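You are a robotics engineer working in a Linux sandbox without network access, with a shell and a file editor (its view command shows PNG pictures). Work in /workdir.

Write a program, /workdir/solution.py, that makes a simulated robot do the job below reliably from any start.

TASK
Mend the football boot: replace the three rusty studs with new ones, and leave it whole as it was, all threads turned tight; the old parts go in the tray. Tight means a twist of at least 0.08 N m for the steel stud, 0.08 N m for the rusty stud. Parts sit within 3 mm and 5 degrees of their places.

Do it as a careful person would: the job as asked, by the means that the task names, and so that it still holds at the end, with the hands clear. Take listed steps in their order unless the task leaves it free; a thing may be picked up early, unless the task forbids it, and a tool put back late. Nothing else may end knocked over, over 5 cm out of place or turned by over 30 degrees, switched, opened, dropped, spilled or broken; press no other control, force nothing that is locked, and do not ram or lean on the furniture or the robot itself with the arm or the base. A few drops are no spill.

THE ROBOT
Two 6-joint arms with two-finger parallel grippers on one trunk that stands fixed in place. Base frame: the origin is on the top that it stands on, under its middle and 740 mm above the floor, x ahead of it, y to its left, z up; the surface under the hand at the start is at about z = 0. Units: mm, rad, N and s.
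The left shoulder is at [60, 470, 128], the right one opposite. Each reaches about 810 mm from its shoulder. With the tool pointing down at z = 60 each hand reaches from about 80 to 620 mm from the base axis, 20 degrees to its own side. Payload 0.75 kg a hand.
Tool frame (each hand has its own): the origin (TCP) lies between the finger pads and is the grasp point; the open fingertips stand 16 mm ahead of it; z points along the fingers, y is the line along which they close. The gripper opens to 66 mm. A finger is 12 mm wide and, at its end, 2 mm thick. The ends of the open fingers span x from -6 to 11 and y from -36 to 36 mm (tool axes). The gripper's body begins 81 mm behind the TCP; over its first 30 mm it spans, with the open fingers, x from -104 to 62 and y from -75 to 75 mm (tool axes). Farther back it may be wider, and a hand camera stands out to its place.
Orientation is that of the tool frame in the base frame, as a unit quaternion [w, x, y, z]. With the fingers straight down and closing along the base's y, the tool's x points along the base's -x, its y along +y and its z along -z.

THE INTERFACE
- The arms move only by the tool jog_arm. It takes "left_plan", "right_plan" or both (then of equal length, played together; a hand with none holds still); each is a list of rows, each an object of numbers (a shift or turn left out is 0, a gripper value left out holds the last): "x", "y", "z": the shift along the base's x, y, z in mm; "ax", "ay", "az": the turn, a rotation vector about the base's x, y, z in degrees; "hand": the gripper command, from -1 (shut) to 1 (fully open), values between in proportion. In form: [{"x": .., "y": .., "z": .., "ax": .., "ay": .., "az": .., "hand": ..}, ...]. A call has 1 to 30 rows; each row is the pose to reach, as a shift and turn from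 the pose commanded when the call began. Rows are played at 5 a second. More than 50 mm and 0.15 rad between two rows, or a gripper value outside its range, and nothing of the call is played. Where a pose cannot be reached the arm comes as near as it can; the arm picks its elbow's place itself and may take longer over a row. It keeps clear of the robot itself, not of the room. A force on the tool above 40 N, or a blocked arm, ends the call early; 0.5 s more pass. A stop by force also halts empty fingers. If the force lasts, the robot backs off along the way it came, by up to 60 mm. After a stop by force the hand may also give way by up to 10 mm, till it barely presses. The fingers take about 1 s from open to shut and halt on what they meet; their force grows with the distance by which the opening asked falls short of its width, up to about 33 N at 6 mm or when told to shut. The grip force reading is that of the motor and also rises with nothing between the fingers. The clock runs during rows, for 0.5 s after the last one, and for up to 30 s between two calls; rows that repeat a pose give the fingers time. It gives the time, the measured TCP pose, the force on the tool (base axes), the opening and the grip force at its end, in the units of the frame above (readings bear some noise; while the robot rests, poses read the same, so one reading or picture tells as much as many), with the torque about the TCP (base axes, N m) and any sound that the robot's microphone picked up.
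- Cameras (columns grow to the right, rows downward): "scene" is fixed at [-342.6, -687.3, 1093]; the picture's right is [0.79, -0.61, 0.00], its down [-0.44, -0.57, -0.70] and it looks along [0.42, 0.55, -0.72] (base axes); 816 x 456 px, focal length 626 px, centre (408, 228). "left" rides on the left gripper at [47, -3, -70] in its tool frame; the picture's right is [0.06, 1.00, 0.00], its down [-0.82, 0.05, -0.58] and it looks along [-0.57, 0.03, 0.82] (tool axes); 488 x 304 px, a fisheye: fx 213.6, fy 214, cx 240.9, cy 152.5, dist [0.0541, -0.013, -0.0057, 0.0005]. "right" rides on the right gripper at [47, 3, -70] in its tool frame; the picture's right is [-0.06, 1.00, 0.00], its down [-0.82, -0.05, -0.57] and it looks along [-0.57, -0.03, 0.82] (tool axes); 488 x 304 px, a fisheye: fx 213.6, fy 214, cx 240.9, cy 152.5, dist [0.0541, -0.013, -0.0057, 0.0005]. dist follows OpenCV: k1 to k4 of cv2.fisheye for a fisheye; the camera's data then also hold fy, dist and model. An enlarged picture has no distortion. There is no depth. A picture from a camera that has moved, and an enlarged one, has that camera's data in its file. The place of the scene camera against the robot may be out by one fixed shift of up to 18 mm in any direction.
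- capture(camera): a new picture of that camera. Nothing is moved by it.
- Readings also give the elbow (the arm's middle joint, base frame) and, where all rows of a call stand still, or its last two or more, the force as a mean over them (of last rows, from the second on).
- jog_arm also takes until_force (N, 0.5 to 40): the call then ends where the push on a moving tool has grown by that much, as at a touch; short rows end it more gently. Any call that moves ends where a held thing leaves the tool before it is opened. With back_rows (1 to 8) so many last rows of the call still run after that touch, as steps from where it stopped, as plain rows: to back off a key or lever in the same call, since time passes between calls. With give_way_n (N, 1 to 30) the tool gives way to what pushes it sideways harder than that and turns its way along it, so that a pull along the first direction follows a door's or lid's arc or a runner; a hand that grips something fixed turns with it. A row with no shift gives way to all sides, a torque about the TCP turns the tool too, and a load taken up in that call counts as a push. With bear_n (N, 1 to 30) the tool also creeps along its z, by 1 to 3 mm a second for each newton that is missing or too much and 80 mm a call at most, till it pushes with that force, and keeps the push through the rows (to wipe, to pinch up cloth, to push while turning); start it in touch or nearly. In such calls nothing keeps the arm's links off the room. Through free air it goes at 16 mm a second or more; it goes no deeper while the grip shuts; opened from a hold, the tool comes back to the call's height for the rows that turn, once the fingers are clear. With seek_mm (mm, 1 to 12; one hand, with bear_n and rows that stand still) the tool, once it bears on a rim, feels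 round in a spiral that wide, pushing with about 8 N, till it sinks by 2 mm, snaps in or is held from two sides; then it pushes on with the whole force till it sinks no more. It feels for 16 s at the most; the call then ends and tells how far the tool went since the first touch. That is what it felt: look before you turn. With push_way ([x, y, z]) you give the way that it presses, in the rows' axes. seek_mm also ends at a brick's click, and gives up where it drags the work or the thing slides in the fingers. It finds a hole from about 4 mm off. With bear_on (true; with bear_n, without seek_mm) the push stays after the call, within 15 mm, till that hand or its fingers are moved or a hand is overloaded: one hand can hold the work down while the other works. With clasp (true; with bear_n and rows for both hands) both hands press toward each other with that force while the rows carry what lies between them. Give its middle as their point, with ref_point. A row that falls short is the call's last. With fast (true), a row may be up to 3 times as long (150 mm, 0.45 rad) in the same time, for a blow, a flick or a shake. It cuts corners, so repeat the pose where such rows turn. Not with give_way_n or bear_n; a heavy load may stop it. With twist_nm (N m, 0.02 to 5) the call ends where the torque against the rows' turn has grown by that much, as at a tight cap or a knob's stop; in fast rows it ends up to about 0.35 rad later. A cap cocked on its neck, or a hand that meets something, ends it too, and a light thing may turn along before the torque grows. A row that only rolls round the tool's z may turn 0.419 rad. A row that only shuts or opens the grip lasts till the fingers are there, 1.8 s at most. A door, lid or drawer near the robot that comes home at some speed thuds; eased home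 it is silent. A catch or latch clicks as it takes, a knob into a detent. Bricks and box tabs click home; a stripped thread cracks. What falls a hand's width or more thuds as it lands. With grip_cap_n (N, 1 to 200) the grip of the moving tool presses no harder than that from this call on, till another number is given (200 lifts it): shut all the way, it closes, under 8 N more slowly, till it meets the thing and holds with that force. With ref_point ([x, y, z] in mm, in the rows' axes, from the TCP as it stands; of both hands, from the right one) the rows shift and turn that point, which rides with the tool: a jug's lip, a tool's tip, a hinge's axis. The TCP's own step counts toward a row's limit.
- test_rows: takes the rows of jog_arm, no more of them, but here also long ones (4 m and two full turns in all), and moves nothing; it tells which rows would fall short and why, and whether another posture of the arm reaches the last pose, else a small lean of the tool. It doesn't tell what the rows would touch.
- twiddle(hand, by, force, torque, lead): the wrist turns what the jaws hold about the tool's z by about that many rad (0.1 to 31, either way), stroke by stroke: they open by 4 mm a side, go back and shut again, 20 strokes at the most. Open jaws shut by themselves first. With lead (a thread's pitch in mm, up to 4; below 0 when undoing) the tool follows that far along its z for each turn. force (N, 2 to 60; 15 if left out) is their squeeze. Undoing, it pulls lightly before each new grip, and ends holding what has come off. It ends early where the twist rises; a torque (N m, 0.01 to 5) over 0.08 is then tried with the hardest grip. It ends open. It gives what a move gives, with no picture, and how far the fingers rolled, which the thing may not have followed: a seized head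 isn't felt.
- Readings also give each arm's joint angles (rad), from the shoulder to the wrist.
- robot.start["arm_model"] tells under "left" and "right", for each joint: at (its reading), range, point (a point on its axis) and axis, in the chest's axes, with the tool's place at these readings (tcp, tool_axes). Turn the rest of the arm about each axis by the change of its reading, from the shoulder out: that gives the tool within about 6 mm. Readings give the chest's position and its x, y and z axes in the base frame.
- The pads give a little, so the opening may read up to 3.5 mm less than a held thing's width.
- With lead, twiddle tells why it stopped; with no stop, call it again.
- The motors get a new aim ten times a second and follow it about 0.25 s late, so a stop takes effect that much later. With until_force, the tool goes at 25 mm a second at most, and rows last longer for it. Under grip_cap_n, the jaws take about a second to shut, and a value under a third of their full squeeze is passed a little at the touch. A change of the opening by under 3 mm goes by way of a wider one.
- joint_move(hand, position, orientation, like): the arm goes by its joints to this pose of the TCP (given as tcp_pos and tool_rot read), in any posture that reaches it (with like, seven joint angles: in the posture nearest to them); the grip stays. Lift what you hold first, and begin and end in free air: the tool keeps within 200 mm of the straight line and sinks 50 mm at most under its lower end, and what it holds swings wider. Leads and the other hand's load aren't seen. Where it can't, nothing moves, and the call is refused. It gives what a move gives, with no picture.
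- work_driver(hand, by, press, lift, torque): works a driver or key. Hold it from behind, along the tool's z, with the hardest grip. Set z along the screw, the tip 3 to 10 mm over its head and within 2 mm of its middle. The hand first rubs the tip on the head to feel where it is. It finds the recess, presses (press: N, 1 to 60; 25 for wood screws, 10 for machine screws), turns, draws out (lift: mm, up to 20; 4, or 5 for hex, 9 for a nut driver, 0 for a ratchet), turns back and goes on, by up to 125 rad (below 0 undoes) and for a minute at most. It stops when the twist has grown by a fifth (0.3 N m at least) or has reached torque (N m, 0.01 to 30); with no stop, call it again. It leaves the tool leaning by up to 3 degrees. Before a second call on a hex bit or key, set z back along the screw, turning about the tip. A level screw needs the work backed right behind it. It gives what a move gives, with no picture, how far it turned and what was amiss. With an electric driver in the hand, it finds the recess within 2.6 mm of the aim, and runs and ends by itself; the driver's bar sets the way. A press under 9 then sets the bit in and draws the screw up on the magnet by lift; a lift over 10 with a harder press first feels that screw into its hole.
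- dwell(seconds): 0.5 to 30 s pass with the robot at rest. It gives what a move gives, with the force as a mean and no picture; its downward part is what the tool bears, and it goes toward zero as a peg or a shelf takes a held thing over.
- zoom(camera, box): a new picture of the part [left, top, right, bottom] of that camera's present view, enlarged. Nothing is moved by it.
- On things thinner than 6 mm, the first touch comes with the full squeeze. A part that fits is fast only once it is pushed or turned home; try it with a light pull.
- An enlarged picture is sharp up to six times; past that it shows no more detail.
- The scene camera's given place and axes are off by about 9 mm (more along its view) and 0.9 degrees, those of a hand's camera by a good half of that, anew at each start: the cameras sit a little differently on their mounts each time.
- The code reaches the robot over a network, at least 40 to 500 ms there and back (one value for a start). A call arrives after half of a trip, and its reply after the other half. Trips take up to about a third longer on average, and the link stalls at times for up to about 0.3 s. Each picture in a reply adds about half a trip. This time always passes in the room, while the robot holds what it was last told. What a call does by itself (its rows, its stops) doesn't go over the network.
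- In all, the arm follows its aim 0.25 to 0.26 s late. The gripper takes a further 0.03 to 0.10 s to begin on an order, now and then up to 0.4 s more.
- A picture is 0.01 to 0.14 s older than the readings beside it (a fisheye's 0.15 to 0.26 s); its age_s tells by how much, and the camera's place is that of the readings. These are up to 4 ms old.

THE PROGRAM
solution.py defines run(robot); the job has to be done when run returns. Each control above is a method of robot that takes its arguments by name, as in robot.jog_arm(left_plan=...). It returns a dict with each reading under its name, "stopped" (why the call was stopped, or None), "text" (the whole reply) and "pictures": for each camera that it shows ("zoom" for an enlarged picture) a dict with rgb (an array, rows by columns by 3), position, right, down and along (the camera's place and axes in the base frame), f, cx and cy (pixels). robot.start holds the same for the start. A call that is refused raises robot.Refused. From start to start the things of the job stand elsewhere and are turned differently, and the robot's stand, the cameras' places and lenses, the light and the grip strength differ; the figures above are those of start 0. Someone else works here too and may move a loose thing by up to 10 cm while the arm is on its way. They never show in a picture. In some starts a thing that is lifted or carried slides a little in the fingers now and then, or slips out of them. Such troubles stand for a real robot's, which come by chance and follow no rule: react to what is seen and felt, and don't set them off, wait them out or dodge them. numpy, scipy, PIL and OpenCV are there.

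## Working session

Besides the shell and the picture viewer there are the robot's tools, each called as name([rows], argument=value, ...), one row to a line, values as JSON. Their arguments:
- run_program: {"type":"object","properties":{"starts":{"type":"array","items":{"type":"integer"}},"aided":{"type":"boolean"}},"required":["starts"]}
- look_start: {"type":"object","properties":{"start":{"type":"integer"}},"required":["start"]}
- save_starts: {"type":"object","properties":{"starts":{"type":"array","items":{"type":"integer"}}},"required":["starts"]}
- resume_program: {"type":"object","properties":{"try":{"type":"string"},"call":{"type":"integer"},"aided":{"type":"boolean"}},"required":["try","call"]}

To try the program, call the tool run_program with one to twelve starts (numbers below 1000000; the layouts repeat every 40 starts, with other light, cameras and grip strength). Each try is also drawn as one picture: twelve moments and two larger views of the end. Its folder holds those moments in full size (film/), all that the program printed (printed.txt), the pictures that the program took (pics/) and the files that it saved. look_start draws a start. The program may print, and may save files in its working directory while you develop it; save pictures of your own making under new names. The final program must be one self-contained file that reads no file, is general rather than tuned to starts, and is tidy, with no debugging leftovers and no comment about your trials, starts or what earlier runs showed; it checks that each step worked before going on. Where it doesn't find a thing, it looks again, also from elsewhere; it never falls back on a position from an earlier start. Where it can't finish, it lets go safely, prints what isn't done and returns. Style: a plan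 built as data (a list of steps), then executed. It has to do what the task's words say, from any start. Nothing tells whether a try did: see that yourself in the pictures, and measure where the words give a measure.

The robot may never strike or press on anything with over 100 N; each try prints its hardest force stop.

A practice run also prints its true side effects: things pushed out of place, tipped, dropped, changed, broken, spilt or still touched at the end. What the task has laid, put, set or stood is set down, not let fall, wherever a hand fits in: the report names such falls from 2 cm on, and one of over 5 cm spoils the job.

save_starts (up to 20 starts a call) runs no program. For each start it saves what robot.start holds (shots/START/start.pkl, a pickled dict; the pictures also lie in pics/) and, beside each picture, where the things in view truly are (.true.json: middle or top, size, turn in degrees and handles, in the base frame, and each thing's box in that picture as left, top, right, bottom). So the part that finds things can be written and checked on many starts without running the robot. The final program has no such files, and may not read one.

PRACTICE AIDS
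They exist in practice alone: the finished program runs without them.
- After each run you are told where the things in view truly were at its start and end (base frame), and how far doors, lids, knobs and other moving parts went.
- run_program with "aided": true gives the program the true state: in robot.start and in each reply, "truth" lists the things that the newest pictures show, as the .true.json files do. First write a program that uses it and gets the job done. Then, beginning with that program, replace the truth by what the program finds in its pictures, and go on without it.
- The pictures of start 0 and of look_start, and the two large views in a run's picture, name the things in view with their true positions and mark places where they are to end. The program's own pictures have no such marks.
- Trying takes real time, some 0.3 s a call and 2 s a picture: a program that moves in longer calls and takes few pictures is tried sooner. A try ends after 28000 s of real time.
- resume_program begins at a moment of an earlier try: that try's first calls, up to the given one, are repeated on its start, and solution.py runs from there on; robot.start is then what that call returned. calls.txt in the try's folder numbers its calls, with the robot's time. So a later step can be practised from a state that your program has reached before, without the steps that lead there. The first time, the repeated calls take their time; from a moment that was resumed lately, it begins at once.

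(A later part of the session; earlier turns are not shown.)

```bash
cd /workdir && cat k_10_geometry.py k_20_vision.py
```

```text
"""Mend the football boot: swap its rusty studs for new ones and put the old ones in the tray."""
import cv2
import numpy as np
from scipy.interpolate import CubicSpline
from scipy.ndimage import map_coordinates
from scipy.optimize import least_squares
from scipy.sparse.csgraph import shortest_path
from scipy.spatial.transform import Rotation

# ---------------------------------------------------------------------------------------------
# Geometry. Lengths are in mm. A pose is a 4 x 4 matrix.
# ---------------------------------------------------------------------------------------------

UP = np.array([0.0, 0.0, 1.0])
POINTING_DOWN = np.diag([-1.0, 1.0, -1.0])


def unit(v):
    v = np.asarray(v, float)
    return v / np.maximum(np.linalg.norm(v, axis=-1, keepdims=True), 1e-12)


def norm(v):
    return np.linalg.norm(v, axis=-1)


def turn(degrees):
    """The rotation matrix of a rotation vector in degrees."""
    return Rotation.from_rotvec(np.radians(degrees)).as_matrix()


def turn_of(matrix):
    return np.degrees(Rotation.from_matrix(matrix).as_rotvec())


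def angle(a, b):
    return np.degrees(np.arccos(np.clip(np.sum(unit(a) * unit(b), axis=-1), -1, 1)))


def axes_along(way):
    """Axes whose z points this way and whose y is level."""
    z = unit(way)
    y = unit(np.cross(UP, z) + [0, 1e-9, 0])
    return np.stack([np.cross(y, z), y, z], axis=-1)


def tilting(a, b):
    """The least rotation that turns the direction a to b."""
    return turn(unit(np.cross(a, b)) * angle(a, b))


def on_table(x, y, yaw):
    return pose(turn([0, 0, yaw]), [x, y, 0])


def yaw_of(frame):
    return np.degrees(np.arctan2(frame[1, 0], frame[0, 0]))


def pose(rotation=np.eye(3), place=(0, 0, 0)):
    rotation, place = np.asarray(rotation, float), np.asarray(place, float)
    result = np.zeros(np.broadcast_shapes(rotation.shape[:-2], place.shape[:-1]) + (4, 4))
    result[..., :3, :3], result[..., :3, 3], result[..., 3, 3] = rotation, place, 1
    return result


def small_pose(x):
    """A pose from a shift and a rotation vector in degrees."""
    return pose(turn(x[3:6]), x[:3])


def pose_gap(a, b):
    """The shift and the turn (degrees) that take pose a to pose b."""
    return np.concatenate([b[..., :3, 3] - a[..., :3, 3],
                           turn_of(b[..., :3, :3] @ np.swapaxes(a[..., :3, :3], -1, -2))], axis=-1)


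def moved_by(frame, gap):
    return pose(turn(gap[3:]) @ frame[:3, :3], frame[:3, 3] + gap[:3])


def shifted(frame, shift):
    result = frame.copy()
    result[..., :3, 3] += shift
    return result


def apply(frame, points):
    return np.asarray(points, float) @ np.swapaxes(frame[..., :3, :3], -1, -2) + (
        frame[:3, 3] if frame.ndim == 2 else frame[..., None, :3, 3])


inv = np.linalg.inv


def about(axis, radians):
    """Rotation matrices about the x, y or z axis (0, 1, 2)."""
    c, s = np.cos(radians), np.sin(radians)
    i, j = (axis + 1) % 3, (axis + 2) % 3
    result = np.zeros(np.shape(radians) + (3, 3))
    result[..., axis, axis], result[..., i, i], result[..., j, j] = 1, c, c
    result[..., j, i], result[..., i, j] = s, -s
    return result


class Kinematics:
    """A six-joint arm with a spherical wrist, measured off robot.start["arm_model"]."""

    JOINTS = [0, 1, 3, 4, 5, 6]
    TOOL = np.array([[0.0, 0, 1], [0, 1, 0], [-1, 0, 0]])

    def __init__(self, model, chest):
        point = np.array(model["point"])
        self.limits = np.array(model["range"])[self.JOINTS]
        self.sign = np.sign(model["axis"][0][2])
        self.shoulder = point[1] + chest
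        upper = point[3] - point[1]
        self.upper, self.fore = norm(upper), norm(point[5] - point[3])
        self.hand = norm(np.array(model["tcp"]) - point[5])
        outward = about(2, self.sign * model["at"][0])[:, 0]
        self.lean = np.arctan2(upper @ outward, upper[2]) - model["at"][1]

    def links(self, q):
        """The elbow's and wrist's places, the forearm's axes and the tool's pose."""
        q = np.moveaxis(np.asarray(q, float), -1, 0)
        base = about(2, self.sign * q[0])
        elbow = self.shoulder + self.upper * (base @ about(1, q[1] + self.lean))[..., 2]
        fore = base @ about(1, q[1] + q[2] - np.pi / 2) @ about(0, self.sign * q[3])
        wrist = elbow + self.fore * fore[..., 0]
        tool = fore @ about(1, q[4]) @ about(0, self.sign * q[5]) @ self.TOOL
        return elbow, wrist, fore, pose(tool, wrist + self.hand * tool[..., 2])

    def forward(self, q):
        return self.links(q)[3]

    def inverse(self, tool):
        """Joint angles with the elbow up and the wrist bent down; nan where out of reach."""
        reach = tool[..., :3, 3] - self.hand * tool[..., :3, 2] - self.shoulder
        heading, distance = np.arctan2(reach[..., 1], reach[..., 0]), norm(reach)
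        with np.errstate(invalid="ignore"):
            inner = np.arccos((distance ** 2 + self.upper ** 2 - self.fore ** 2) / (2 * distance * self.upper))
            bend = np.arccos((distance ** 2 - self.upper ** 2 - self.fore ** 2) / (2 * self.fore * self.upper))
        q1 = np.arccos(reach[..., 2] / distance) - inner - self.lean
        q2 = bend + self.lean
        fore = about(2, heading) @ about(1, q1 + q2 - np.pi / 2)
        m = np.swapaxes(fore, -1, -2) @ tool[..., :3, :3] @ self.TOOL.T
        return np.stack([self.sign * heading, q1, q2, self.sign * np.arctan2(m[..., 1, 0], -m[..., 2, 0]),
                         np.arccos(np.clip(m[..., 0, 0], -1, 1)),
                         self.sign * np.arctan2(m[..., 0, 1], m[..., 0, 2])], axis=-1)

    def slack(self, q):
        """How far (rad) the joints are from their ends, from a straight elbow and a straight wrist."""
        low, high = self.limits.T.copy()
        low[2], low[4] = self.lean + 0.15, 0.25
        return np.nan_to_num(np.minimum(q - low, high - q).min(axis=-1), nan=-1.0)


# ---------------------------------------------------------------------------------------------
# Pictures, and fitting the outlines of known shapes to them.
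# ---------------------------------------------------------------------------------------------

TIP = 16.0                  # the fingertips' distance ahead of the TCP
FULL_OPENING = 66.0
FINGER_TIP = (-1.8, 8.0)     # a fingertip's extent along the tool's x

# A stud along its axis, from the end of its shank: (radius, height) of the rims of its head.
STUD_RIMS = np.array([[9.0, 6.0], [9.5, 6.8], [9.5, 15.0], [5.6, 24.5], [4.0, 26.0]])
SHANK_RADIUS, SHANK_LENGTH, STUD_RADIUS = 2.5, 6.0, 9.5
STUD_BAND, STUD_MIDDLE, STUD_LENGTH = 10.5, 13.0, 26.0     # the band is the middle of its knurl

# The boot, upside down on its stand. Its frame lies on the table under the sole's middle, y to the heel.
SOLE_RIM = np.array([
    [7.5, -143.8], [23.0, -139.5], [38.8, -126.1], [49.0, -105.5], [50.0, -80.0], [47.9, -50.1],
    [40.6, -23.0], [33.4, 2.1], [32.1, 27.5], [35.9, 59.9], [38.0, 90.0], [34.7, 109.4], [22.6, 125.4],
    [0.0, 133.6], [-22.1, 125.6], [-34.8, 109.5], [-38.9, 85.0], [-40.1, 55.0], [-41.4, 20.0],
    [-45.8, -15.2], [-48.5, -50.0], [-43.4, -87.1], [-33.9, -111.8], [-14.8, -133.7]])
SOCKETS = np.array([[-22.0, -95.0], [27.1, -95.0], [-26.9, -40.0], [28.1, -40.0], [-21.1, 95.0], [21.1, 95.0]])
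SOLE_TOP, SOCKET_TOP = 150.0, 157.0
BOSS_RADIUS, SINK_RADIUS, THREAD_LENGTH = 10.0, 4.25, 5.0
STRAP = (-26.0, 9.2, 24.7, 151.9)      # its free end's x, its two edges' y, its height


class Shot:
    """A picture. For a hand's camera it also holds the arm's joints and the grip's opening."""

    def __init__(self, picture, joints=None, opening=None):
        self.rgb, self.joints, self.opening = picture["rgb"], joints, opening
        self.focal = np.array([picture["f"], picture.get("fy", picture["f"])], float)
        self.centre = np.array([picture["cx"], picture["cy"]], float)
        self.fisheye = picture.get("dist")
        self.size = np.array(self.rgb.shape[1::-1])
        axes = np.array([picture["right"], picture["down"], picture["along"]]).T
        self.camera = pose(Rotation.from_matrix(axes).as_matrix(), picture["position"])
        self.hidden = np.zeros(self.rgb.shape[:2], np.uint8)

    def pixels(self, points):
        """Where points in the camera's frame show."""
        if self.fisheye is None:
            return self.centre + self.focal * points[..., :2] / np.maximum(points[..., 2:], 1e-3)
        theta = np.arctan2(norm(points[..., :2]), points[..., 2])
        bent = theta * np.polyval(np.r_[self.fisheye[::-1], 1], theta ** 2)
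        return self.centre + self.focal * unit(points[..., :2]) * bent[..., None]

    def project(self, points):
        return self.pixels(apply(inv(self.camera), points))

    def rays(self, pixels):
        flat = (np.asarray(pixels, float) - self.centre) / self.focal
        return unit(np.concatenate([flat, np.ones(flat.shape[:-1] + (1,))], axis=-1)) @ self.camera[:3, :3].T

    def on_level(self, pixels, height):
        rays = self.rays(pixels)
        return self.camera[:3, 3] + rays * (height - self.camera[2, 3]) / np.minimum(rays[..., 2:], -1e-3)

    def sees(self, pixels, border=1):
        inside = np.all((pixels >= border) & (pixels < self.size - border), axis=-1)
        at = np.clip(pixels, 0, self.size - 1).astype(int)
        return inside & (self.hidden[at[..., 1], at[..., 0]] == 0)

    def hide(self, points, grow=3):
        """Marks the convex body with these corners (camera's frame) as blocking the view."""
        points = points[points[:, 2] > 2]
        if len(points) > 2:
            hull = cv2.convexHull(np.clip(self.pixels(points), -20000, 20000).astype(np.int32))
            cv2.fillConvexPoly(self.hidden, hull, 1)
            cv2.polylines(self.hidden, [hull], True, 1, 2 * grow)

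    def hide_things(self, bodies):
        for corners in bodies:
            self.hide(apply(inv(self.camera), corners))

    def colours(self, pixels, blur=0.7):
        image = cv2.GaussianBlur(self.rgb.astype(np.float32), (0, 0), blur)
        flat = (pixels.reshape(len(pixels), -1, 2) - 0.5).astype(np.float32)
        taken = cv2.remap(image, flat[..., 0], flat[..., 1], cv2.INTER_LINEAR, borderMode=cv2.BORDER_REPLICATE)
        return taken.reshape(pixels.shape[:-1] + (3,))


def normals_of(shot, frame, points, tangents, outward):
    """The picture's unit normals of an outline, turned to the side that `outward` shows on."""
    at = shot.pixels(apply(frame, points))
    along = unit(shot.pixels(apply(frame, points + 0.1 * tangents)) - at)
    normals = np.c_[along[:, 1], -along[:, 0]]
    side = np.sum(normals * (shot.pixels(apply(frame, points + 0.1 * outward)) - at), axis=1)
    return normals * np.where(side < 0, -1, 1)[:, None]


def rings(rims, count=40):
    a = np.linspace(0, 2 * np.pi, count, endpoint=False)
    return np.vstack([np.c_[r * np.cos(a), r * np.sin(a), np.full(count, z)] for r, z in rims])


def hull_outline(shot, frame, corners, spacing=1.2):
    """Points on the outline of a convex body, with their outward normals in the picture."""
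    at = shot.pixels(apply(frame, corners))
    first = cv2.convexHull(at.astype(np.float32), returnPoints=False)[:, 0]
    second = np.roll(first, -1)
    length = np.r_[0, np.cumsum(norm(at[second] - at[first]))]
    count = int(np.sum(norm(corners[second] - corners[first])) / spacing)
    where = (np.arange(count) + 0.5) / count * length[-1]
    edge = np.searchsorted(length, where) - 1
    part = ((where - length[edge]) / np.diff(length)[edge])[:, None]
    along = unit(at[second] - at[first])[edge]
    return corners[first][edge] * (1 - part) + corners[second][edge] * part, np.c_[along[:, 1], -along[:, 0]]


def log_step(colours):
    """The change of log colour across each place of the profiles, from inside to outside."""
    logs = np.log(colours + 12)
    return logs[:, 4:] - logs[:, :-4]


def lighter_outside(colours):
    return log_step(colours).mean(axis=2) / 0.12


def whiter_inside(colours):
    return -log_step(colours.min(axis=2)) / 0.12


def contrast(step):
    grey = step.mean(axis=2, keepdims=True)
    return np.hypot(grey[..., 0] / 0.10, norm(step - grey) / 0.045)


def any_edge(colours):
    return contrast(log_step(colours))


def fit_outline(shot, outline, frame_of, x, spread, reaches, prior=None):
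    """Fits the parameters x of a shape's pose frame_of(x), given in the camera's frame, to the picture.

    outline(frame) lists the shape's edges as (points, picture normals, edge measure). `spread` is how far
    x may be from `prior`; `reaches` are the search distances in pixels, round by round.
    Returns x, the share of the visible outline that lies on edges, and the covariance of x.
    """
    x, spread = np.array(x, float), np.asarray(spread, float)
    prior = x.copy() if prior is None else np.asarray(prior, float)
    share, information = 0.0, np.diag(spread ** -2)
    for reach in reaches:
        frame = frame_of(x)
        step = max(0.5, reach / 16)
        offsets = np.arange(-np.ceil(reach / step) - 2, np.ceil(reach / step) + 3) * step
        found = []
        for points, normals, measure in outline(frame):
            at = shot.pixels(apply(frame, points))
            keep = shot.sees(at, 3)
            if keep.any():
                profile = at[keep, None] + normals[keep, None] * offsets[:, None]
                strength = measure(shot.colours(profile, max(0.7, step))) * shot.sees(profile[:, 2:-2])
                found.append((points[keep], normals[keep], at[keep], strength))
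        if sum(len(f[0]) for f in found) < 12:
            return x, 0.0, np.diag(spread ** 2)
        points, normals, at, strength = (np.concatenate(f) for f in zip(*found))
        left, middle, right = strength[:, :-2], strength[:, 1:-1], strength[:, 2:]
        peak = (middle > left) & (middle >= right) & (middle > 0.45)
        bend = np.where(peak, left - 2 * middle + right, -1)
        edge = offsets[3:-3] + step * peak * 0.5 * (left - right) / bend
        weight = peak * np.minimum(middle, 3.0) ** 2

        def moved(y):
            return np.sum((shot.pixels(apply(frame_of(y), points)) - at) * normals, axis=1)

        slope = np.array([(moved(x + 0.01 * e) / 0.01) for e in np.eye(len(x))]).T
        change = np.zeros(len(x))
        for width in reach * np.array([0.7, 0.5, 0.35, 0.25, 0.2, 0.2]) + 0.4:
            miss = edge - (slope @ change)[:, None]
            near = weight * np.exp(-0.5 * (miss / width) ** 2)
            total = near.sum(axis=1) + 1e-9
            target = np.sum(near * edge, axis=1) / total
            trust = total / (total + 0.7) / (2.5 * width) ** 2
            information = slope.T @ (slope * trust[:, None]) + np.diag(spread ** -2)
            change = np.linalg.solve(information, slope.T @ (trust * target) + (prior - x) / spread ** 2)
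        x = x + change
        share = np.mean(np.any(peak & (np.abs(miss) < max(1.0, 0.3 * reach)), axis=1))
    return x, share, inv(information)


def finger_outline(shot, frame):
    """The straight edges of both fingertips."""
    (low, high), edges = FINGER_TIP, []
    for side in (-1, 1):
        for start, way, outward, count in (((high, 0, TIP), (low - high, 0, 0), (0, 0, 1), 8),
                                           ((low, 0, TIP), (-6.8, 0, -40), (-1, 0, 0), 16),
                                           ((high, 1.4, TIP), (4.9, 10.7, -25), (0, 1, 0.4), 16)):
            flip = np.array([1, side, 1])
            points = (np.add(start, np.outer(np.linspace(0.1, 0.9, count), way)) + [0, shot.opening / 2, 0]) * flip
            normals = normals_of(shot, frame, points, unit(way) * flip, np.multiply(outward, flip))
            edges.append((points, normals, lighter_outside))
    return edges


def finger_corners(opening):
    """The corners of convex pieces that cover the two fingers, in the tool's frame."""
    sections = ((TIP, *FINGER_TIP, 1.4), (-30, -9.6, 19.6, 21), (-42, -11.7, 33, 24), (-62, -16, 33, 24))
    for side in (-1, 1):
        for pair in zip(sections, sections[1:]):
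            yield np.array([[x, side * (opening / 2 + y), z] for z, low, high, thick in pair
                            for x in (low, high) for y in (0, thick)])


def sole_curves(count=150):
    """The sole's upper and lower rims with their tangents; the toe curls down a little."""
    closed = np.vstack([SOLE_RIM, SOLE_RIM[:1]])
    knots = np.r_[0, np.cumsum(norm(np.diff(closed, axis=0)))]
    spline = CubicSpline(knots, closed, bc_type="periodic")
    along = np.linspace(0, knots[-1], count, endpoint=False)
    rim, tangents = spline(along), np.c_[unit(spline(along, 1)), np.zeros(count)]
    curl = -3.2 * np.clip((-95 - rim[:, 1]) / 48, 0, 1) ** 2 - 0.5 * np.clip((-35 - rim[:, 1]) / 60, 0, 2)
    outward = np.cross(tangents, UP)
    return np.c_[rim, 148.6 + curl], np.c_[rim, 139.5 + curl] - 0.7 * outward, tangents, outward


SOLE_UPPER, SOLE_LOWER, SOLE_TANGENT, SOLE_OUTWARD = sole_curves()
STUD_HEAD = rings(STUD_RIMS)
STUD_SHANK = rings([[SHANK_RADIUS, 0], [SHANK_RADIUS, SHANK_LENGTH]], 16)


def seat(socket):
    """The end of the shank of a stud that is screwed home, in the boot's frame."""
    return np.r_[SOCKETS[socket], SOCKET_TOP - SHANK_LENGTH]


def depth_inside(shot, frame, body, points):
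    """By how many pixels these points lie inside the outline of a convex body."""
    hull = cv2.convexHull(shot.pixels(apply(frame, body)).astype(np.float32))
    return np.array([cv2.pointPolygonTest(hull, tuple(at), True) for at in shot.pixels(apply(frame, points))])


def stud_outline(shot, frame, spacing=1.0, with_shank=True):
    """The edges of a stud: around its head, around the head's ends and along its shank, as far as they show."""
    eye = inv(frame)[:3, 3]
    edges = [(*hull_outline(shot, frame, STUD_HEAD, 1.2 * spacing), any_edge)]
    for rim, facing, step in ((STUD_RIMS[-1], 1, 0.8), (STUD_RIMS[0], -1, 1.5)):
        if facing * unit(eye - rim[1] * UP)[2] > 0.15:
            points, normals = hull_outline(shot, frame, rings([rim]), step * spacing)
            inner = depth_inside(shot, frame, STUD_HEAD, points) > 2
            edges.append((points[inner], normals[inner], any_edge))
    if with_shank:
        points, normals = hull_outline(shot, frame, STUD_SHANK, 0.8 * spacing)
        clear = (eye[2] < SHANK_LENGTH) | (depth_inside(shot, frame, STUD_HEAD, points) < -2)
        shown = clear & (points[:, 2] < SHANK_LENGTH - 0.5)
        edges.append((points[shown], normals[shown], any_edge))
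    return edges


def boot_outline(shot, frame, tight, bare):
    """The edges of the sole, of the strap on it, of the sockets that are bare and of the studs that are tight."""
    normals = normals_of(shot, frame, SOLE_UPPER, SOLE_TANGENT, SOLE_OUTWARD)
    lower = np.sum((shot.pixels(apply(frame, SOLE_LOWER)) - shot.pixels(apply(frame, SOLE_UPPER))) * normals, 1) > 0
    edges = [(np.where(lower[:, None], SOLE_LOWER, SOLE_UPPER), normals, whiter_inside)]
    end, near, far, height = STRAP
    eye = inv(frame)[:3, 3]
    for start, way, outward, count in (((end, near), (54, 0), (0, -1, 0), 14), ((end, far), (54, 0), (0, 1, 0), 14),
                                       ((end, near), (0, far - near), (-1, 0, 0), 5)):
        points = np.c_[np.add(start, np.outer(np.linspace(0.08, 0.92, count), way)), np.full(count, height)]
        points[:, 2] -= 1.6 * ((eye - points) @ outward > 0)
        edges.append((points, normals_of(shot, frame, points, unit(np.r_[way, 0]), np.array(outward)), lighter_outside))
    for socket in bare:
        for radius in (BOSS_RADIUS, SINK_RADIUS):
            edges.append((*hull_outline(shot, frame, rings([[radius, SHANK_LENGTH]]) + seat(socket), 0.8), any_edge))
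    for socket in set(range(len(SOCKETS))) - set(bare):
        clear = [depth_inside(shot, frame, STUD_HEAD + seat(socket), edge[0]) < -4 for edge in edges]
        edges = [(points[keep], normals[keep], measure) for (points, normals, measure), keep in zip(edges, clear)]
    for socket in tight:
        edges += [(points + seat(socket), normals, measure) for points, normals, measure
                  in stud_outline(shot, frame @ pose(place=seat(socket)), 2.0, False)]
    return edges
```

```bash
cd /workdir && cat k_30_arm.py k_40_room.py
```

```text
# ---------------------------------------------------------------------------------------------
# One arm: its readings, what they are off by, its camera and its moves.
# ---------------------------------------------------------------------------------------------

class Trouble(Exception):
    """A step did not work out."""


class Arm:
    # What the readings may be off by: six joints (degrees), the hand on the wrist and the arm's foot (mm, degrees).
    ERROR_SPREAD = np.array([1.0, 0.7, 0.7, 3.0, 3.0, 3.0, 0.4, 0.4, 0.5, 0.3, 0.3, 0.3, 2.0, 2.0, 3.0])

    def __init__(self, robot, name):
        self.robot, self.name = robot, name
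        start = robot.start
        self.chain = Kinematics(start["arm_model"][name], np.array(start["chest position"]))
        self.error = np.zeros(len(self.ERROR_SPREAD))
        self.fixes, self.stud, self.hold = [], None, None
        self.parked = self.chain.inverse(pose(POINTING_DOWN, [290, self.chain.shoulder[1], 320]))
        self.note(start)
        self.lens = Shot(start["pictures"][name])
        self.mount = inv(self.read) @ self.lens.camera
        self.given_mount = self.mount.copy()

    def note(self, reply):
        w, x, y, z = reply[self.name + "_tool_rot"]
        self.read = pose(Rotation.from_quat([x, y, z, w]).as_matrix(), reply[self.name + "_tcp_pos"])
        self.joints = np.array(reply[self.name + "_joint angles"])[Kinematics.JOINTS]
        self.opening = reply[self.name + "_width"]
        self.force = np.array(reply[self.name + "_wrist_force"])
        self.moment = np.array(reply[self.name + "_moment"])
        self.reply = reply
        return reply

    def links(self, joints, error=None):
        """Where the elbow, the wrist and the tool truly are when the joints are read so."""
        error = self.error if error is None else error
        elbow, wrist, _, tool = self.chain.links(joints + np.radians(error[:6]))
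        return elbow + error[12:], wrist + error[12:], shifted(tool @ small_pose(error[6:12]), error[12:])

    def truly(self, read, error=None):
        """Where the tool truly is when its pose is read so."""
        return self.links(self.chain.inverse(read), error)[2]

    def joints_for(self, tool):
        """How the joints read when the tool truly is there."""
        joints = self.chain.inverse(shifted(tool, -self.error[12:]) @ inv(small_pose(self.error[6:12])))
        return joints - np.radians(self.error[:6])

    def as_read(self, tool):
        return self.chain.forward(self.joints_for(tool))

    @property
    def tool(self):
        return self.truly(self.read)

    def misfit(self, error, boot):
        """How badly these errors of the readings explain where the camera was seen to be against the boot."""
        read, seen, covariance = (np.array(column) for column in zip(*self.fixes))
        age = np.where(np.arange(len(read)) == len(read) - 1, 0.3, 1.0)
        covariance = covariance + np.diag([0.7] * 3 + [0.3] * 3) ** 2 * age[:, None, None] ** 2
        gap = pose_gap(self.truly(read, error) @ self.mount, boot @ seen)
        return np.r_[np.linalg.solve(np.linalg.cholesky(covariance), gap[..., None]).ravel(), error / self.ERROR_SPREAD]

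    # -- looking

    def picture(self, box):
        reply = self.robot.zoom(camera=self.name, box=[float(b) for b in box])
        shot = Shot(reply["pictures"]["zoom"], self.joints, self.opening)
        shot.read = self.read
        shot.camera = self.tool @ self.mount
        for corners in finger_corners(self.opening):
            shot.hide(apply(inv(self.mount), corners))
        return shot

    def look_at(self, points, border=8):
        """An enlarged picture that just holds these points, as far as the camera's view does."""
        at = self.lens.pixels(apply(inv(self.tool @ self.mount), np.reshape(points, (-1, 3))))
        low, high = at.min(axis=0) - border, at.max(axis=0) + border
        size = self.lens.size
        half = np.minimum(np.maximum((high - low) / 2, 40), [150, size[1] / 2])
        middle = np.clip((low + high) / 2, half, size - half)
        return self.picture(np.r_[middle - half, middle + half])

    def calibrate_camera(self):
        """Finds how the camera sits on the hand, from the open fingers in its picture."""
        shot = self.picture([130, 50, 354, 250])
        shot.hidden[:] = 0

        def frame_of(x):
            return inv(small_pose(x) @ self.given_mount)

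        fits = [fit_outline(shot, lambda frame: finger_outline(shot, frame), frame_of, [x, y, 0, 0, 0, 0],
                            [6, 6, 6, 0.4, 0.4, 0.4], (30, 16, 8, 4, 2, 2), np.zeros(6))
                for x, y in ((0, 0), (4, 3), (-4, 3), (4, -3), (-4, -3))]
        x, share, _ = max(fits, key=lambda fit: fit[1])
        if share > 0.7:
            self.mount = small_pose(x) @ self.given_mount
        return share > 0.7

    # -- moving

    def lead(self, joints, way):
        """How far the joints' commands must lead to hold them against gravity and to move them this way."""
        elbow, wrist, _, tool = self.chain.links(joints)
        outward = about(2, self.chain.sign * joints[0])[:, 0]
        upper, fore, hand = np.diff([self.chain.shoulder, elbow, wrist, tool[:3, 3]], axis=0) @ outward / 100
        sag = [0, 5.0 * upper + 3.6 * fore + 0.5 * hand, 2.4 * fore + 2.2 * hand, 0, 1 + 1.2 * hand, 0]
        friction = [2, max(3, 2.9 * upper + 3.3 * fore), 1 + 2.6 * abs(fore), 3, 4.5, 2]
        return (np.multiply(friction, way) - sag) / 1000

    def take_aim(self):
        """Commands a pose outright, so that the commanded pose is known from here on."""
        self.aim = self.chain.forward(self.joints + self.lead(self.joints, 0))
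        x, y, z, w = Rotation.from_matrix(self.aim[:3, :3]).as_quat()
        self.note(self.robot.joint_move(hand=self.name, position=self.aim[:3, 3].tolist(), orientation=[w, x, y, z]))

    def play(self, gaps, opening=None, **options):
        """Plays rows, each a shift and a turn from the pose commanded so far. Tells if all were played."""
        rows = [dict(zip(("x", "y", "z", "ax", "ay", "az"), map(float, gap))) for gap in gaps]
        for row in rows if opening is not None else ():
            row["hand"] = float(np.clip(2 * opening / FULL_OPENING - 1, -1, 1))
        aim, read = self.aim, self.read
        self.note(self.robot.jog_arm(**{self.name + "_plan": rows}, **options))
        stopped = self.reply["stopped"]
        if stopped is None:
            self.aim = moved_by(aim, gaps[-1])
        elif "measured one" in self.reply["text"]:
            self.aim = self.read
        else:
            went = pose_gap(read, self.read)
            self.aim = min((moved_by(aim, gap) for gap in gaps), key=lambda end: norm(pose_gap(aim, end) - went))
        return stopped is None

    def command(self, aims, step=40.0, **options):
        """Commands these poses one after the other, in rows no longer than `step`."""
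        rows = []
        for start, end in zip([self.aim] + list(aims), aims):
            gap = pose_gap(start, end)
            count = int(max(1, np.ceil(norm(gap[:3]) / step), np.ceil(norm(gap[3:]) / 8)))
            rows += [moved_by(start, gap * k / count) for k in range(1, count + 1)]
        return all(self.play([pose_gap(self.aim, row) for row in rows[first:first + 20]], **options)
                   for first in range(0, len(rows), 20))

    def rows_between(self, first, last):
        tools = self.chain.forward(np.linspace(first, last, 9))
        gaps = pose_gap(tools[:-1], tools[1:])
        return int(np.max(norm(gaps[:, :3]) / 36 + 0, initial=norm(gaps[:, 3:]).max() / 7.4) * 8) + 1

    def follow(self, path, **options):
        """Takes the joints through these angles."""
        ways = np.clip(np.diff([self.joints] + list(path), axis=0) / 0.0015, -1, 1)
        return self.command([self.chain.forward(q + self.lead(q, way)) for q, way in zip(path, ways)], **options)

    def slide(self, tool, step=20.0, **options):
        """Goes straight to a pose."""
        start = self.tool
        gap = pose_gap(start, tool)
        count = int(max(1, np.ceil(norm(gap[:3]) / step), np.ceil(norm(gap[3:]) / 6)))
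        poses = np.array([moved_by(start, gap * k / count) for k in range(1, count + 1)])
        return self.follow(self.joints_for(poses), **options)

    def jog(self, shift, step=30.0, **options):
        return self.command([shifted(self.aim, shift)], step, **options)

    def grip(self, opening, **options):
        return self.play(np.zeros((1, 6)), opening, **options)

    def roll(self, radians, step=0.4, **options):
        """Turns the last joint alone."""
        count = int(np.ceil(abs(radians) / step))
        whole = np.r_[0, 0, 0, self.aim[:3, 2] * np.degrees(radians)]
        return self.play([whole * k / count for k in range(1, count + 1)], **options)

    def settle(self, tool, within=1.0, rounds=8, point=(0, 0, TIP)):
        """Brings a point of the tool to its place in this pose, with as few of the heavy joints as will do."""
        goal = self.as_read(tool) @ pose(place=point)
        weight = np.array([1, 1, 1, 0.6, 0.6, 0.6])

        def miss(joints):
            return pose_gap(self.chain.forward(joints) @ pose(place=point), goal) * weight

        push = np.zeros(6)
        for _ in range(rounds):
            joints = self.chain.inverse(self.read)
            gap = miss(joints)
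            if norm(gap) < within:
                return True
            slope = np.array([(gap - miss(joints + 1e-4 * e)) / 1e-4 for e in np.eye(6)]).T
            for free in ([3, 4, 5], [2, 3, 4, 5], [0, 2, 3, 4, 5], [0, 1, 2, 3, 4, 5]):
                change = np.zeros(6)
                change[free] = np.linalg.lstsq(slope[:, free], gap, rcond=None)[0]
                if norm(gap - slope @ change) < 0.6 * within:
                    break
            way = np.clip(change / 0.0015, -1, 1)
            push *= np.sign(push) == np.sign(change)
            if not self.command([self.chain.forward(joints + change + push + self.lead(joints, way))]):
                return False
            stuck = (self.chain.inverse(self.read) - joints) * way < 0.3 * np.abs(change)
            push = np.clip(push + stuck * 0.0025 * way, -0.008, 0.008)
        return norm(miss(self.chain.inverse(self.read))) < within


# ---------------------------------------------------------------------------------------------
# What stands on the table, and ways for an arm to move clear of it.
# ---------------------------------------------------------------------------------------------

TRAY_HALF, TRAY_FLOOR = np.array([65.0, 50.0, 14.0]), 4.0
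BLOCK_HALF = np.array([65.0, 75.0, 10.0])
LEAFLET_WIDTH, LEAFLET_LENGTH, LEAFLET_LEAN = 420.0, 305.0, 30.0
TALLEST = 275.0


def hand_balls(opening):
    """Balls (x, y, z, radius) that cover the hand, in the tool's frame."""
    balls = [[0, y, -93, 27] for y in (-58, -29, 0, 29, 58)] + [[0, 0, z, 38] for z in (-130, -165)]
    balls += [[50, 0, -78, 18], [-84, -8, -112, 28], [-84, 8, -112, 28], [-52, 0, -125, 26]]
    for z in (16, 9, 1, -8, -18, -30, -45, -60):
        low, high, thick = (np.interp(z, (-45, -30, 16), size) for size in ((-20, -11, -1.8), (31, 20, 8), (24, 21, 1.4)))
        balls += [[x, side * (opening / 2 + y), z, 0.06 * (TIP - z)]
                  for side in (-1, 1) for x in (low, (low + high) / 2, high) for y in (0, thick)]
    return np.array(balls, float)


def sole_distances(reach=260):
    """A map, one cell a millimetre, of the distance to the sole's rim; below zero inside."""
    inside = np.zeros((2 * reach + 1, 2 * reach + 1), np.uint8)
    cv2.fillPoly(inside, [np.round(SOLE_UPPER[:, 1::-1] + reach).astype(np.int32)], 1)
    return cv2.distanceTransform(1 - inside, cv2.DIST_L2, 5) - cv2.distanceTransform(inside, cv2.DIST_L2, 5)


class Stud:
    """A stud's frame has its origin at the end of the shank and its z toward the tip of the head."""

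    def __init__(self, frame, rusty, socket=None):
        self.frame, self.rusty, self.socket = frame, rusty, socket
        self.threaded = self.tight = socket is not None
        self.in_tray = False

    @property
    def middle(self):
        return apply(self.frame, [0, 0, STUD_MIDDLE])


class Room:
    """Things are boxes with rounded edges: (frame, half sizes, radius of the rounding)."""

    SOLE = sole_distances()

    def __init__(self, shoulders):
        self.boot = self.tray = self.block = self.leaflet = None
        self.surveyed = False
        self.studs = []
        self.robot = [(pose(place=[0, 0, 10]), (8, 8, 0), 44), (pose(turn([0, -20, 0])), (0, 0, 900), 34)]
        for shoulder in shoulders:
            foot = pose(place=np.r_[shoulder[:2], 0])
            self.robot += [(shifted(foot @ pose(turn([0, 0, yaw])), 0), (102, 42, 22), 0) for yaw in (0, 45, 90, 135)]
            self.robot += [(foot, (0, 0, 110), 72), (shifted(foot, [-130, 0, 0]), (75, 60, 75), 0)]

    def stud_in(self, socket):
        return next((stud for stud in self.studs if stud.socket == socket), None)

    def bare_sockets(self):
        return [socket for socket in range(len(SOCKETS)) if self.stud_in(socket) is None]

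    def standing_in(self, socket, height=THREAD_LENGTH, boot=None):
        """The frame of a stud that stands so far out of a socket; left to itself it stands loose on the thread."""
        return (self.boot if boot is None else boot) @ pose(place=seat(socket) + height * UP)

    def solids(self, without=None):
        solids = list(self.robot)
        if not self.surveyed:
            return solids + [(pose(), (900, 900, TALLEST), 0)]
        solids += [(self.boot @ pose(place=[0, 44, 0]), (55, 81, 13), 0), (self.boot @ pose(place=[0, 55, 0]), (8, 25, 80), 30)]
        solids += [(self.boot @ pose(place=[*socket, SOCKET_TOP - 4]), (5, 5, 0), 4) for socket in SOCKETS]
        solids += [(stud.frame @ pose(place=[0, 0, 13]), (0, 0, 4), STUD_RADIUS) for stud in self.studs if stud is not without]
        if self.block is not None:
            solids.append((shifted(self.block, BLOCK_HALF * UP), BLOCK_HALF, 0))
        if self.leaflet is not None:
            panel = self.leaflet @ pose(turn([0, LEAFLET_LEAN, 0])) @ pose(place=[40, 0, LEAFLET_LENGTH / 2])
            solids += [(panel, (40, LEAFLET_WIDTH / 2, LEAFLET_LENGTH / 2), 2),
                       (self.leaflet @ pose(place=[130, 0, 0]), (70, LEAFLET_WIDTH / 2, 100), 2)]
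        if self.tray is not None:
            for axis, side in ((0, -1), (0, 1), (1, -1), (1, 1)):
                across = np.eye(3)[axis]
                wall = pose(place=TRAY_HALF * UP + side * across * (TRAY_HALF - 4))
                solids.append((self.tray @ wall, np.where(across, 4, TRAY_HALF), 0))
        return solids

    def distance(self, points, without=None):
        """How far points are from the nearest thing above the table."""
        flat = np.reshape(points, (-1, 3))
        nearest = np.full(len(flat), 99.0)
        for frame, half, radius in self.solids(without):
            near = np.flatnonzero(norm(flat - frame[:3, 3]) < norm(half) + radius + 70)
            beyond = np.abs((flat[near] - frame[:3, 3]) @ frame[:3, :3]) - half
            nearest[near] = np.minimum(nearest[near], outside(beyond) - radius)
        if self.surveyed:
            local = apply(inv(self.boot), flat)
            cell = np.clip(np.round(local[:, :2] + len(self.SOLE) // 2), 0, len(self.SOLE) - 1).astype(int)
            beyond = np.c_[self.SOLE[cell[:, 0], cell[:, 1]], np.maximum(local[:, 2] - SOLE_TOP - 1, 70 - local[:, 2])]
            nearest = np.minimum(nearest, outside(beyond))
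        return nearest.reshape(np.shape(points)[:-1])

    def clearance(self, arm, joints, opening, without=None, load=None):
        """The arm's least distance to anything, for each row of joint angles; -99 where it cannot go."""
        result = np.full(len(joints), -99.0)
        able = arm.chain.slack(joints) > 0.03
        elbow, wrist, tool = arm.links(joints[able])
        balls = hand_balls(opening)
        if load is not None:
            balls = np.vstack([balls, np.r_[apply(load, [0, 0, 12]), 12]])
        hand = apply(tool, balls[:, :3])
        forearm = wrist[:, None] + (elbow - wrist)[:, None] * np.linspace(0, 0.8, 6)[:, None]
        points, radii = np.concatenate([hand, forearm], axis=1), np.r_[balls[:, 3], 48, 48, 42, 32, 32, 32]
        gaps = np.minimum(self.distance(points, without), points[..., 2] + 4) - radii
        upper = (elbow - arm.chain.shoulder)[:, None]
        from_shoulder = hand[:, :11] - arm.chain.shoulder
        part = np.clip(np.sum(from_shoulder * upper, axis=2, keepdims=True) / arm.chain.upper ** 2, 0, 1)
        own = norm(from_shoulder - part * upper) - radii[:11] - 30
        result[able] = np.minimum(gaps.min(axis=1), own.min(axis=1))
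        return result

    def in_sight(self, eyes, target, without=None, width=8.0):
        """Whether nothing stands between each of these places and the target."""
        part = np.linspace(0.06, 0.95, 24)[:, None]
        return np.all(self.distance(target + (eyes[:, None] - target) * part, without) > width * (1 - part.T), axis=1)

    def way(self, arm, goal, opening, without=None, load=None):
        """Joint angles that lead from where the arm is to `goal`, clear of everything; None if there are none."""
        ends = np.array([arm.joints, goal])
        at_ends = self.clearance(arm, ends, opening, without, load)

        def between(a, b):
            return np.linspace(a, b, int(np.max(np.abs(b - a) * [45, 45, 35, 20, 20, 8])) + 2)

        def free(path):
            needed = np.min(np.maximum(at_ends, 0) - 1.5 + 25 * norm(path[:, None, :5] - ends[:, :5]), axis=1)
            inner = path[np.all(norm(path[:, None] - ends) > 0.04, axis=1)]
            return np.all(self.clearance(arm, inner, opening, without, load) > np.minimum(needed, 18)[
                np.all(norm(path[:, None] - ends) > 0.04, axis=1)])

        chance = np.random.default_rng(0)
        nodes, blocked = ends, set()
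        for spread in (0, 0.12, 0.25, 0.5):
            if spread:
                more = ends[0] + np.clip(chance.uniform(-0.5, 1.5, (150, 1)), 0, 1) * (ends[1] - ends[0])
                more += spread * (chance.normal(size=(150, 6)) * [0.6, 0.6, 1, 1, 1, 0.5] - [0, 1, 0.5, 0, 0, 0])
                nodes = np.vstack([nodes, more[self.clearance(arm, more, opening, without, load) > 22][:40]])
            length = norm((nodes[:, None] - nodes) * [1, 1, 0.8, 0.4, 0.4, 0.1]) + 0.05
            for _ in range(150):
                for a, b in blocked:
                    length[a, b] = length[b, a] = 0
                before = shortest_path(length, indices=1, return_predecessors=True)[1]
                if before[0] < 0:
                    break
                stops = [0]
                while stops[-1] != 1:
                    stops.append(before[stops[-1]])
                bad = {(a, b) for a, b in zip(stops, stops[1:]) if not free(between(nodes[a], nodes[b]))}
                if not bad:
                    return nodes[stops]
                blocked |= bad
        return None


def outside(beyond):
    """The distance to a box, from how far a point lies beyond each pair of its faces."""
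    return norm(np.maximum(beyond, 0)) + np.minimum(beyond.max(axis=-1), 0)


# ---------------------------------------------------------------------------------------------
# Ways to hold a stud. A hold is the stud's pose in the tool's frame.
# ---------------------------------------------------------------------------------------------

HELD_OPENING, OPENING = 18.0, 32.0
BACK_OFF = 40.0
SLANTS = np.array([0, 10, 20, 30, 38, 45, 52, 60, 68, 78, 90, 102, 114])
SLANTS = np.r_[SLANTS, -SLANTS[1:]]


def hold_at(slant):
    """The hold in which the fingers lie at this angle (degrees) to the stud's axis."""
    pinch = [1.2 + 1.8 * min(1, abs(slant) / 45), 0, TIP - 4.5]
    return pose(place=pinch) @ pose(turn([0, slant, 0]) @ POINTING_DOWN) @ pose(place=[0, 0, -STUD_BAND])


HOLDS = np.array([hold_at(slant) for slant in SLANTS])
AROUND = pose(about(2, np.radians(np.arange(0, 360, 10))))


def backed_off(tool, distance=BACK_OFF):
    return tool @ pose(place=[0, 0, -distance])


def reaches(room, arm, frame, holds, without=None):
    """For each hold and each turn about the axis of a stud at `frame`: the tool's pose, and what it costs.

    The open hand must have room there and on its way back, and the shut one on its way up.
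    """
    tools = frame @ AROUND @ inv(holds)[:, None]
    flat = tools.reshape(-1, 4, 4)
    joints = arm.joints_for(flat)
    gap = room.clearance(arm, joints, OPENING, without)
    for moved, opening in ((backed_off(flat, 15), OPENING), (backed_off(flat), OPENING),
                           (shifted(flat, 12 * UP), HELD_OPENING), (shifted(flat, 30 * UP), HELD_OPENING)):
        some = gap > 0
        there = arm.joints_for(moved[some])
        steady = np.abs(there - joints[some]).max(axis=1) < 0.6
        gap[some] = np.minimum(gap[some], np.where(steady, room.clearance(arm, there, opening, without), -99))
    cost = 12 / (np.clip(gap, 0, 15) + 1) + 0.1 / np.clip(arm.chain.slack(joints), 0.03, 0.3)
    return tools, np.where(gap > 1, cost, np.inf).reshape(tools.shape[:2])


def lined_up(tool, hold, frame):
    """The tool's pose, turned as little as may be from `tool`, that puts the stud it holds so on the frame's z axis."""
    axes = tilting((tool @ hold)[:3, 2], frame[:3, 2]) @ tool[:3, :3]
    return pose(axes, frame[:3, 3] - axes @ hold[:3, 3])


def slant_of(hold):
    return np.degrees(np.arctan2(-hold[..., 0, 2], -hold[..., 2, 2]))
```

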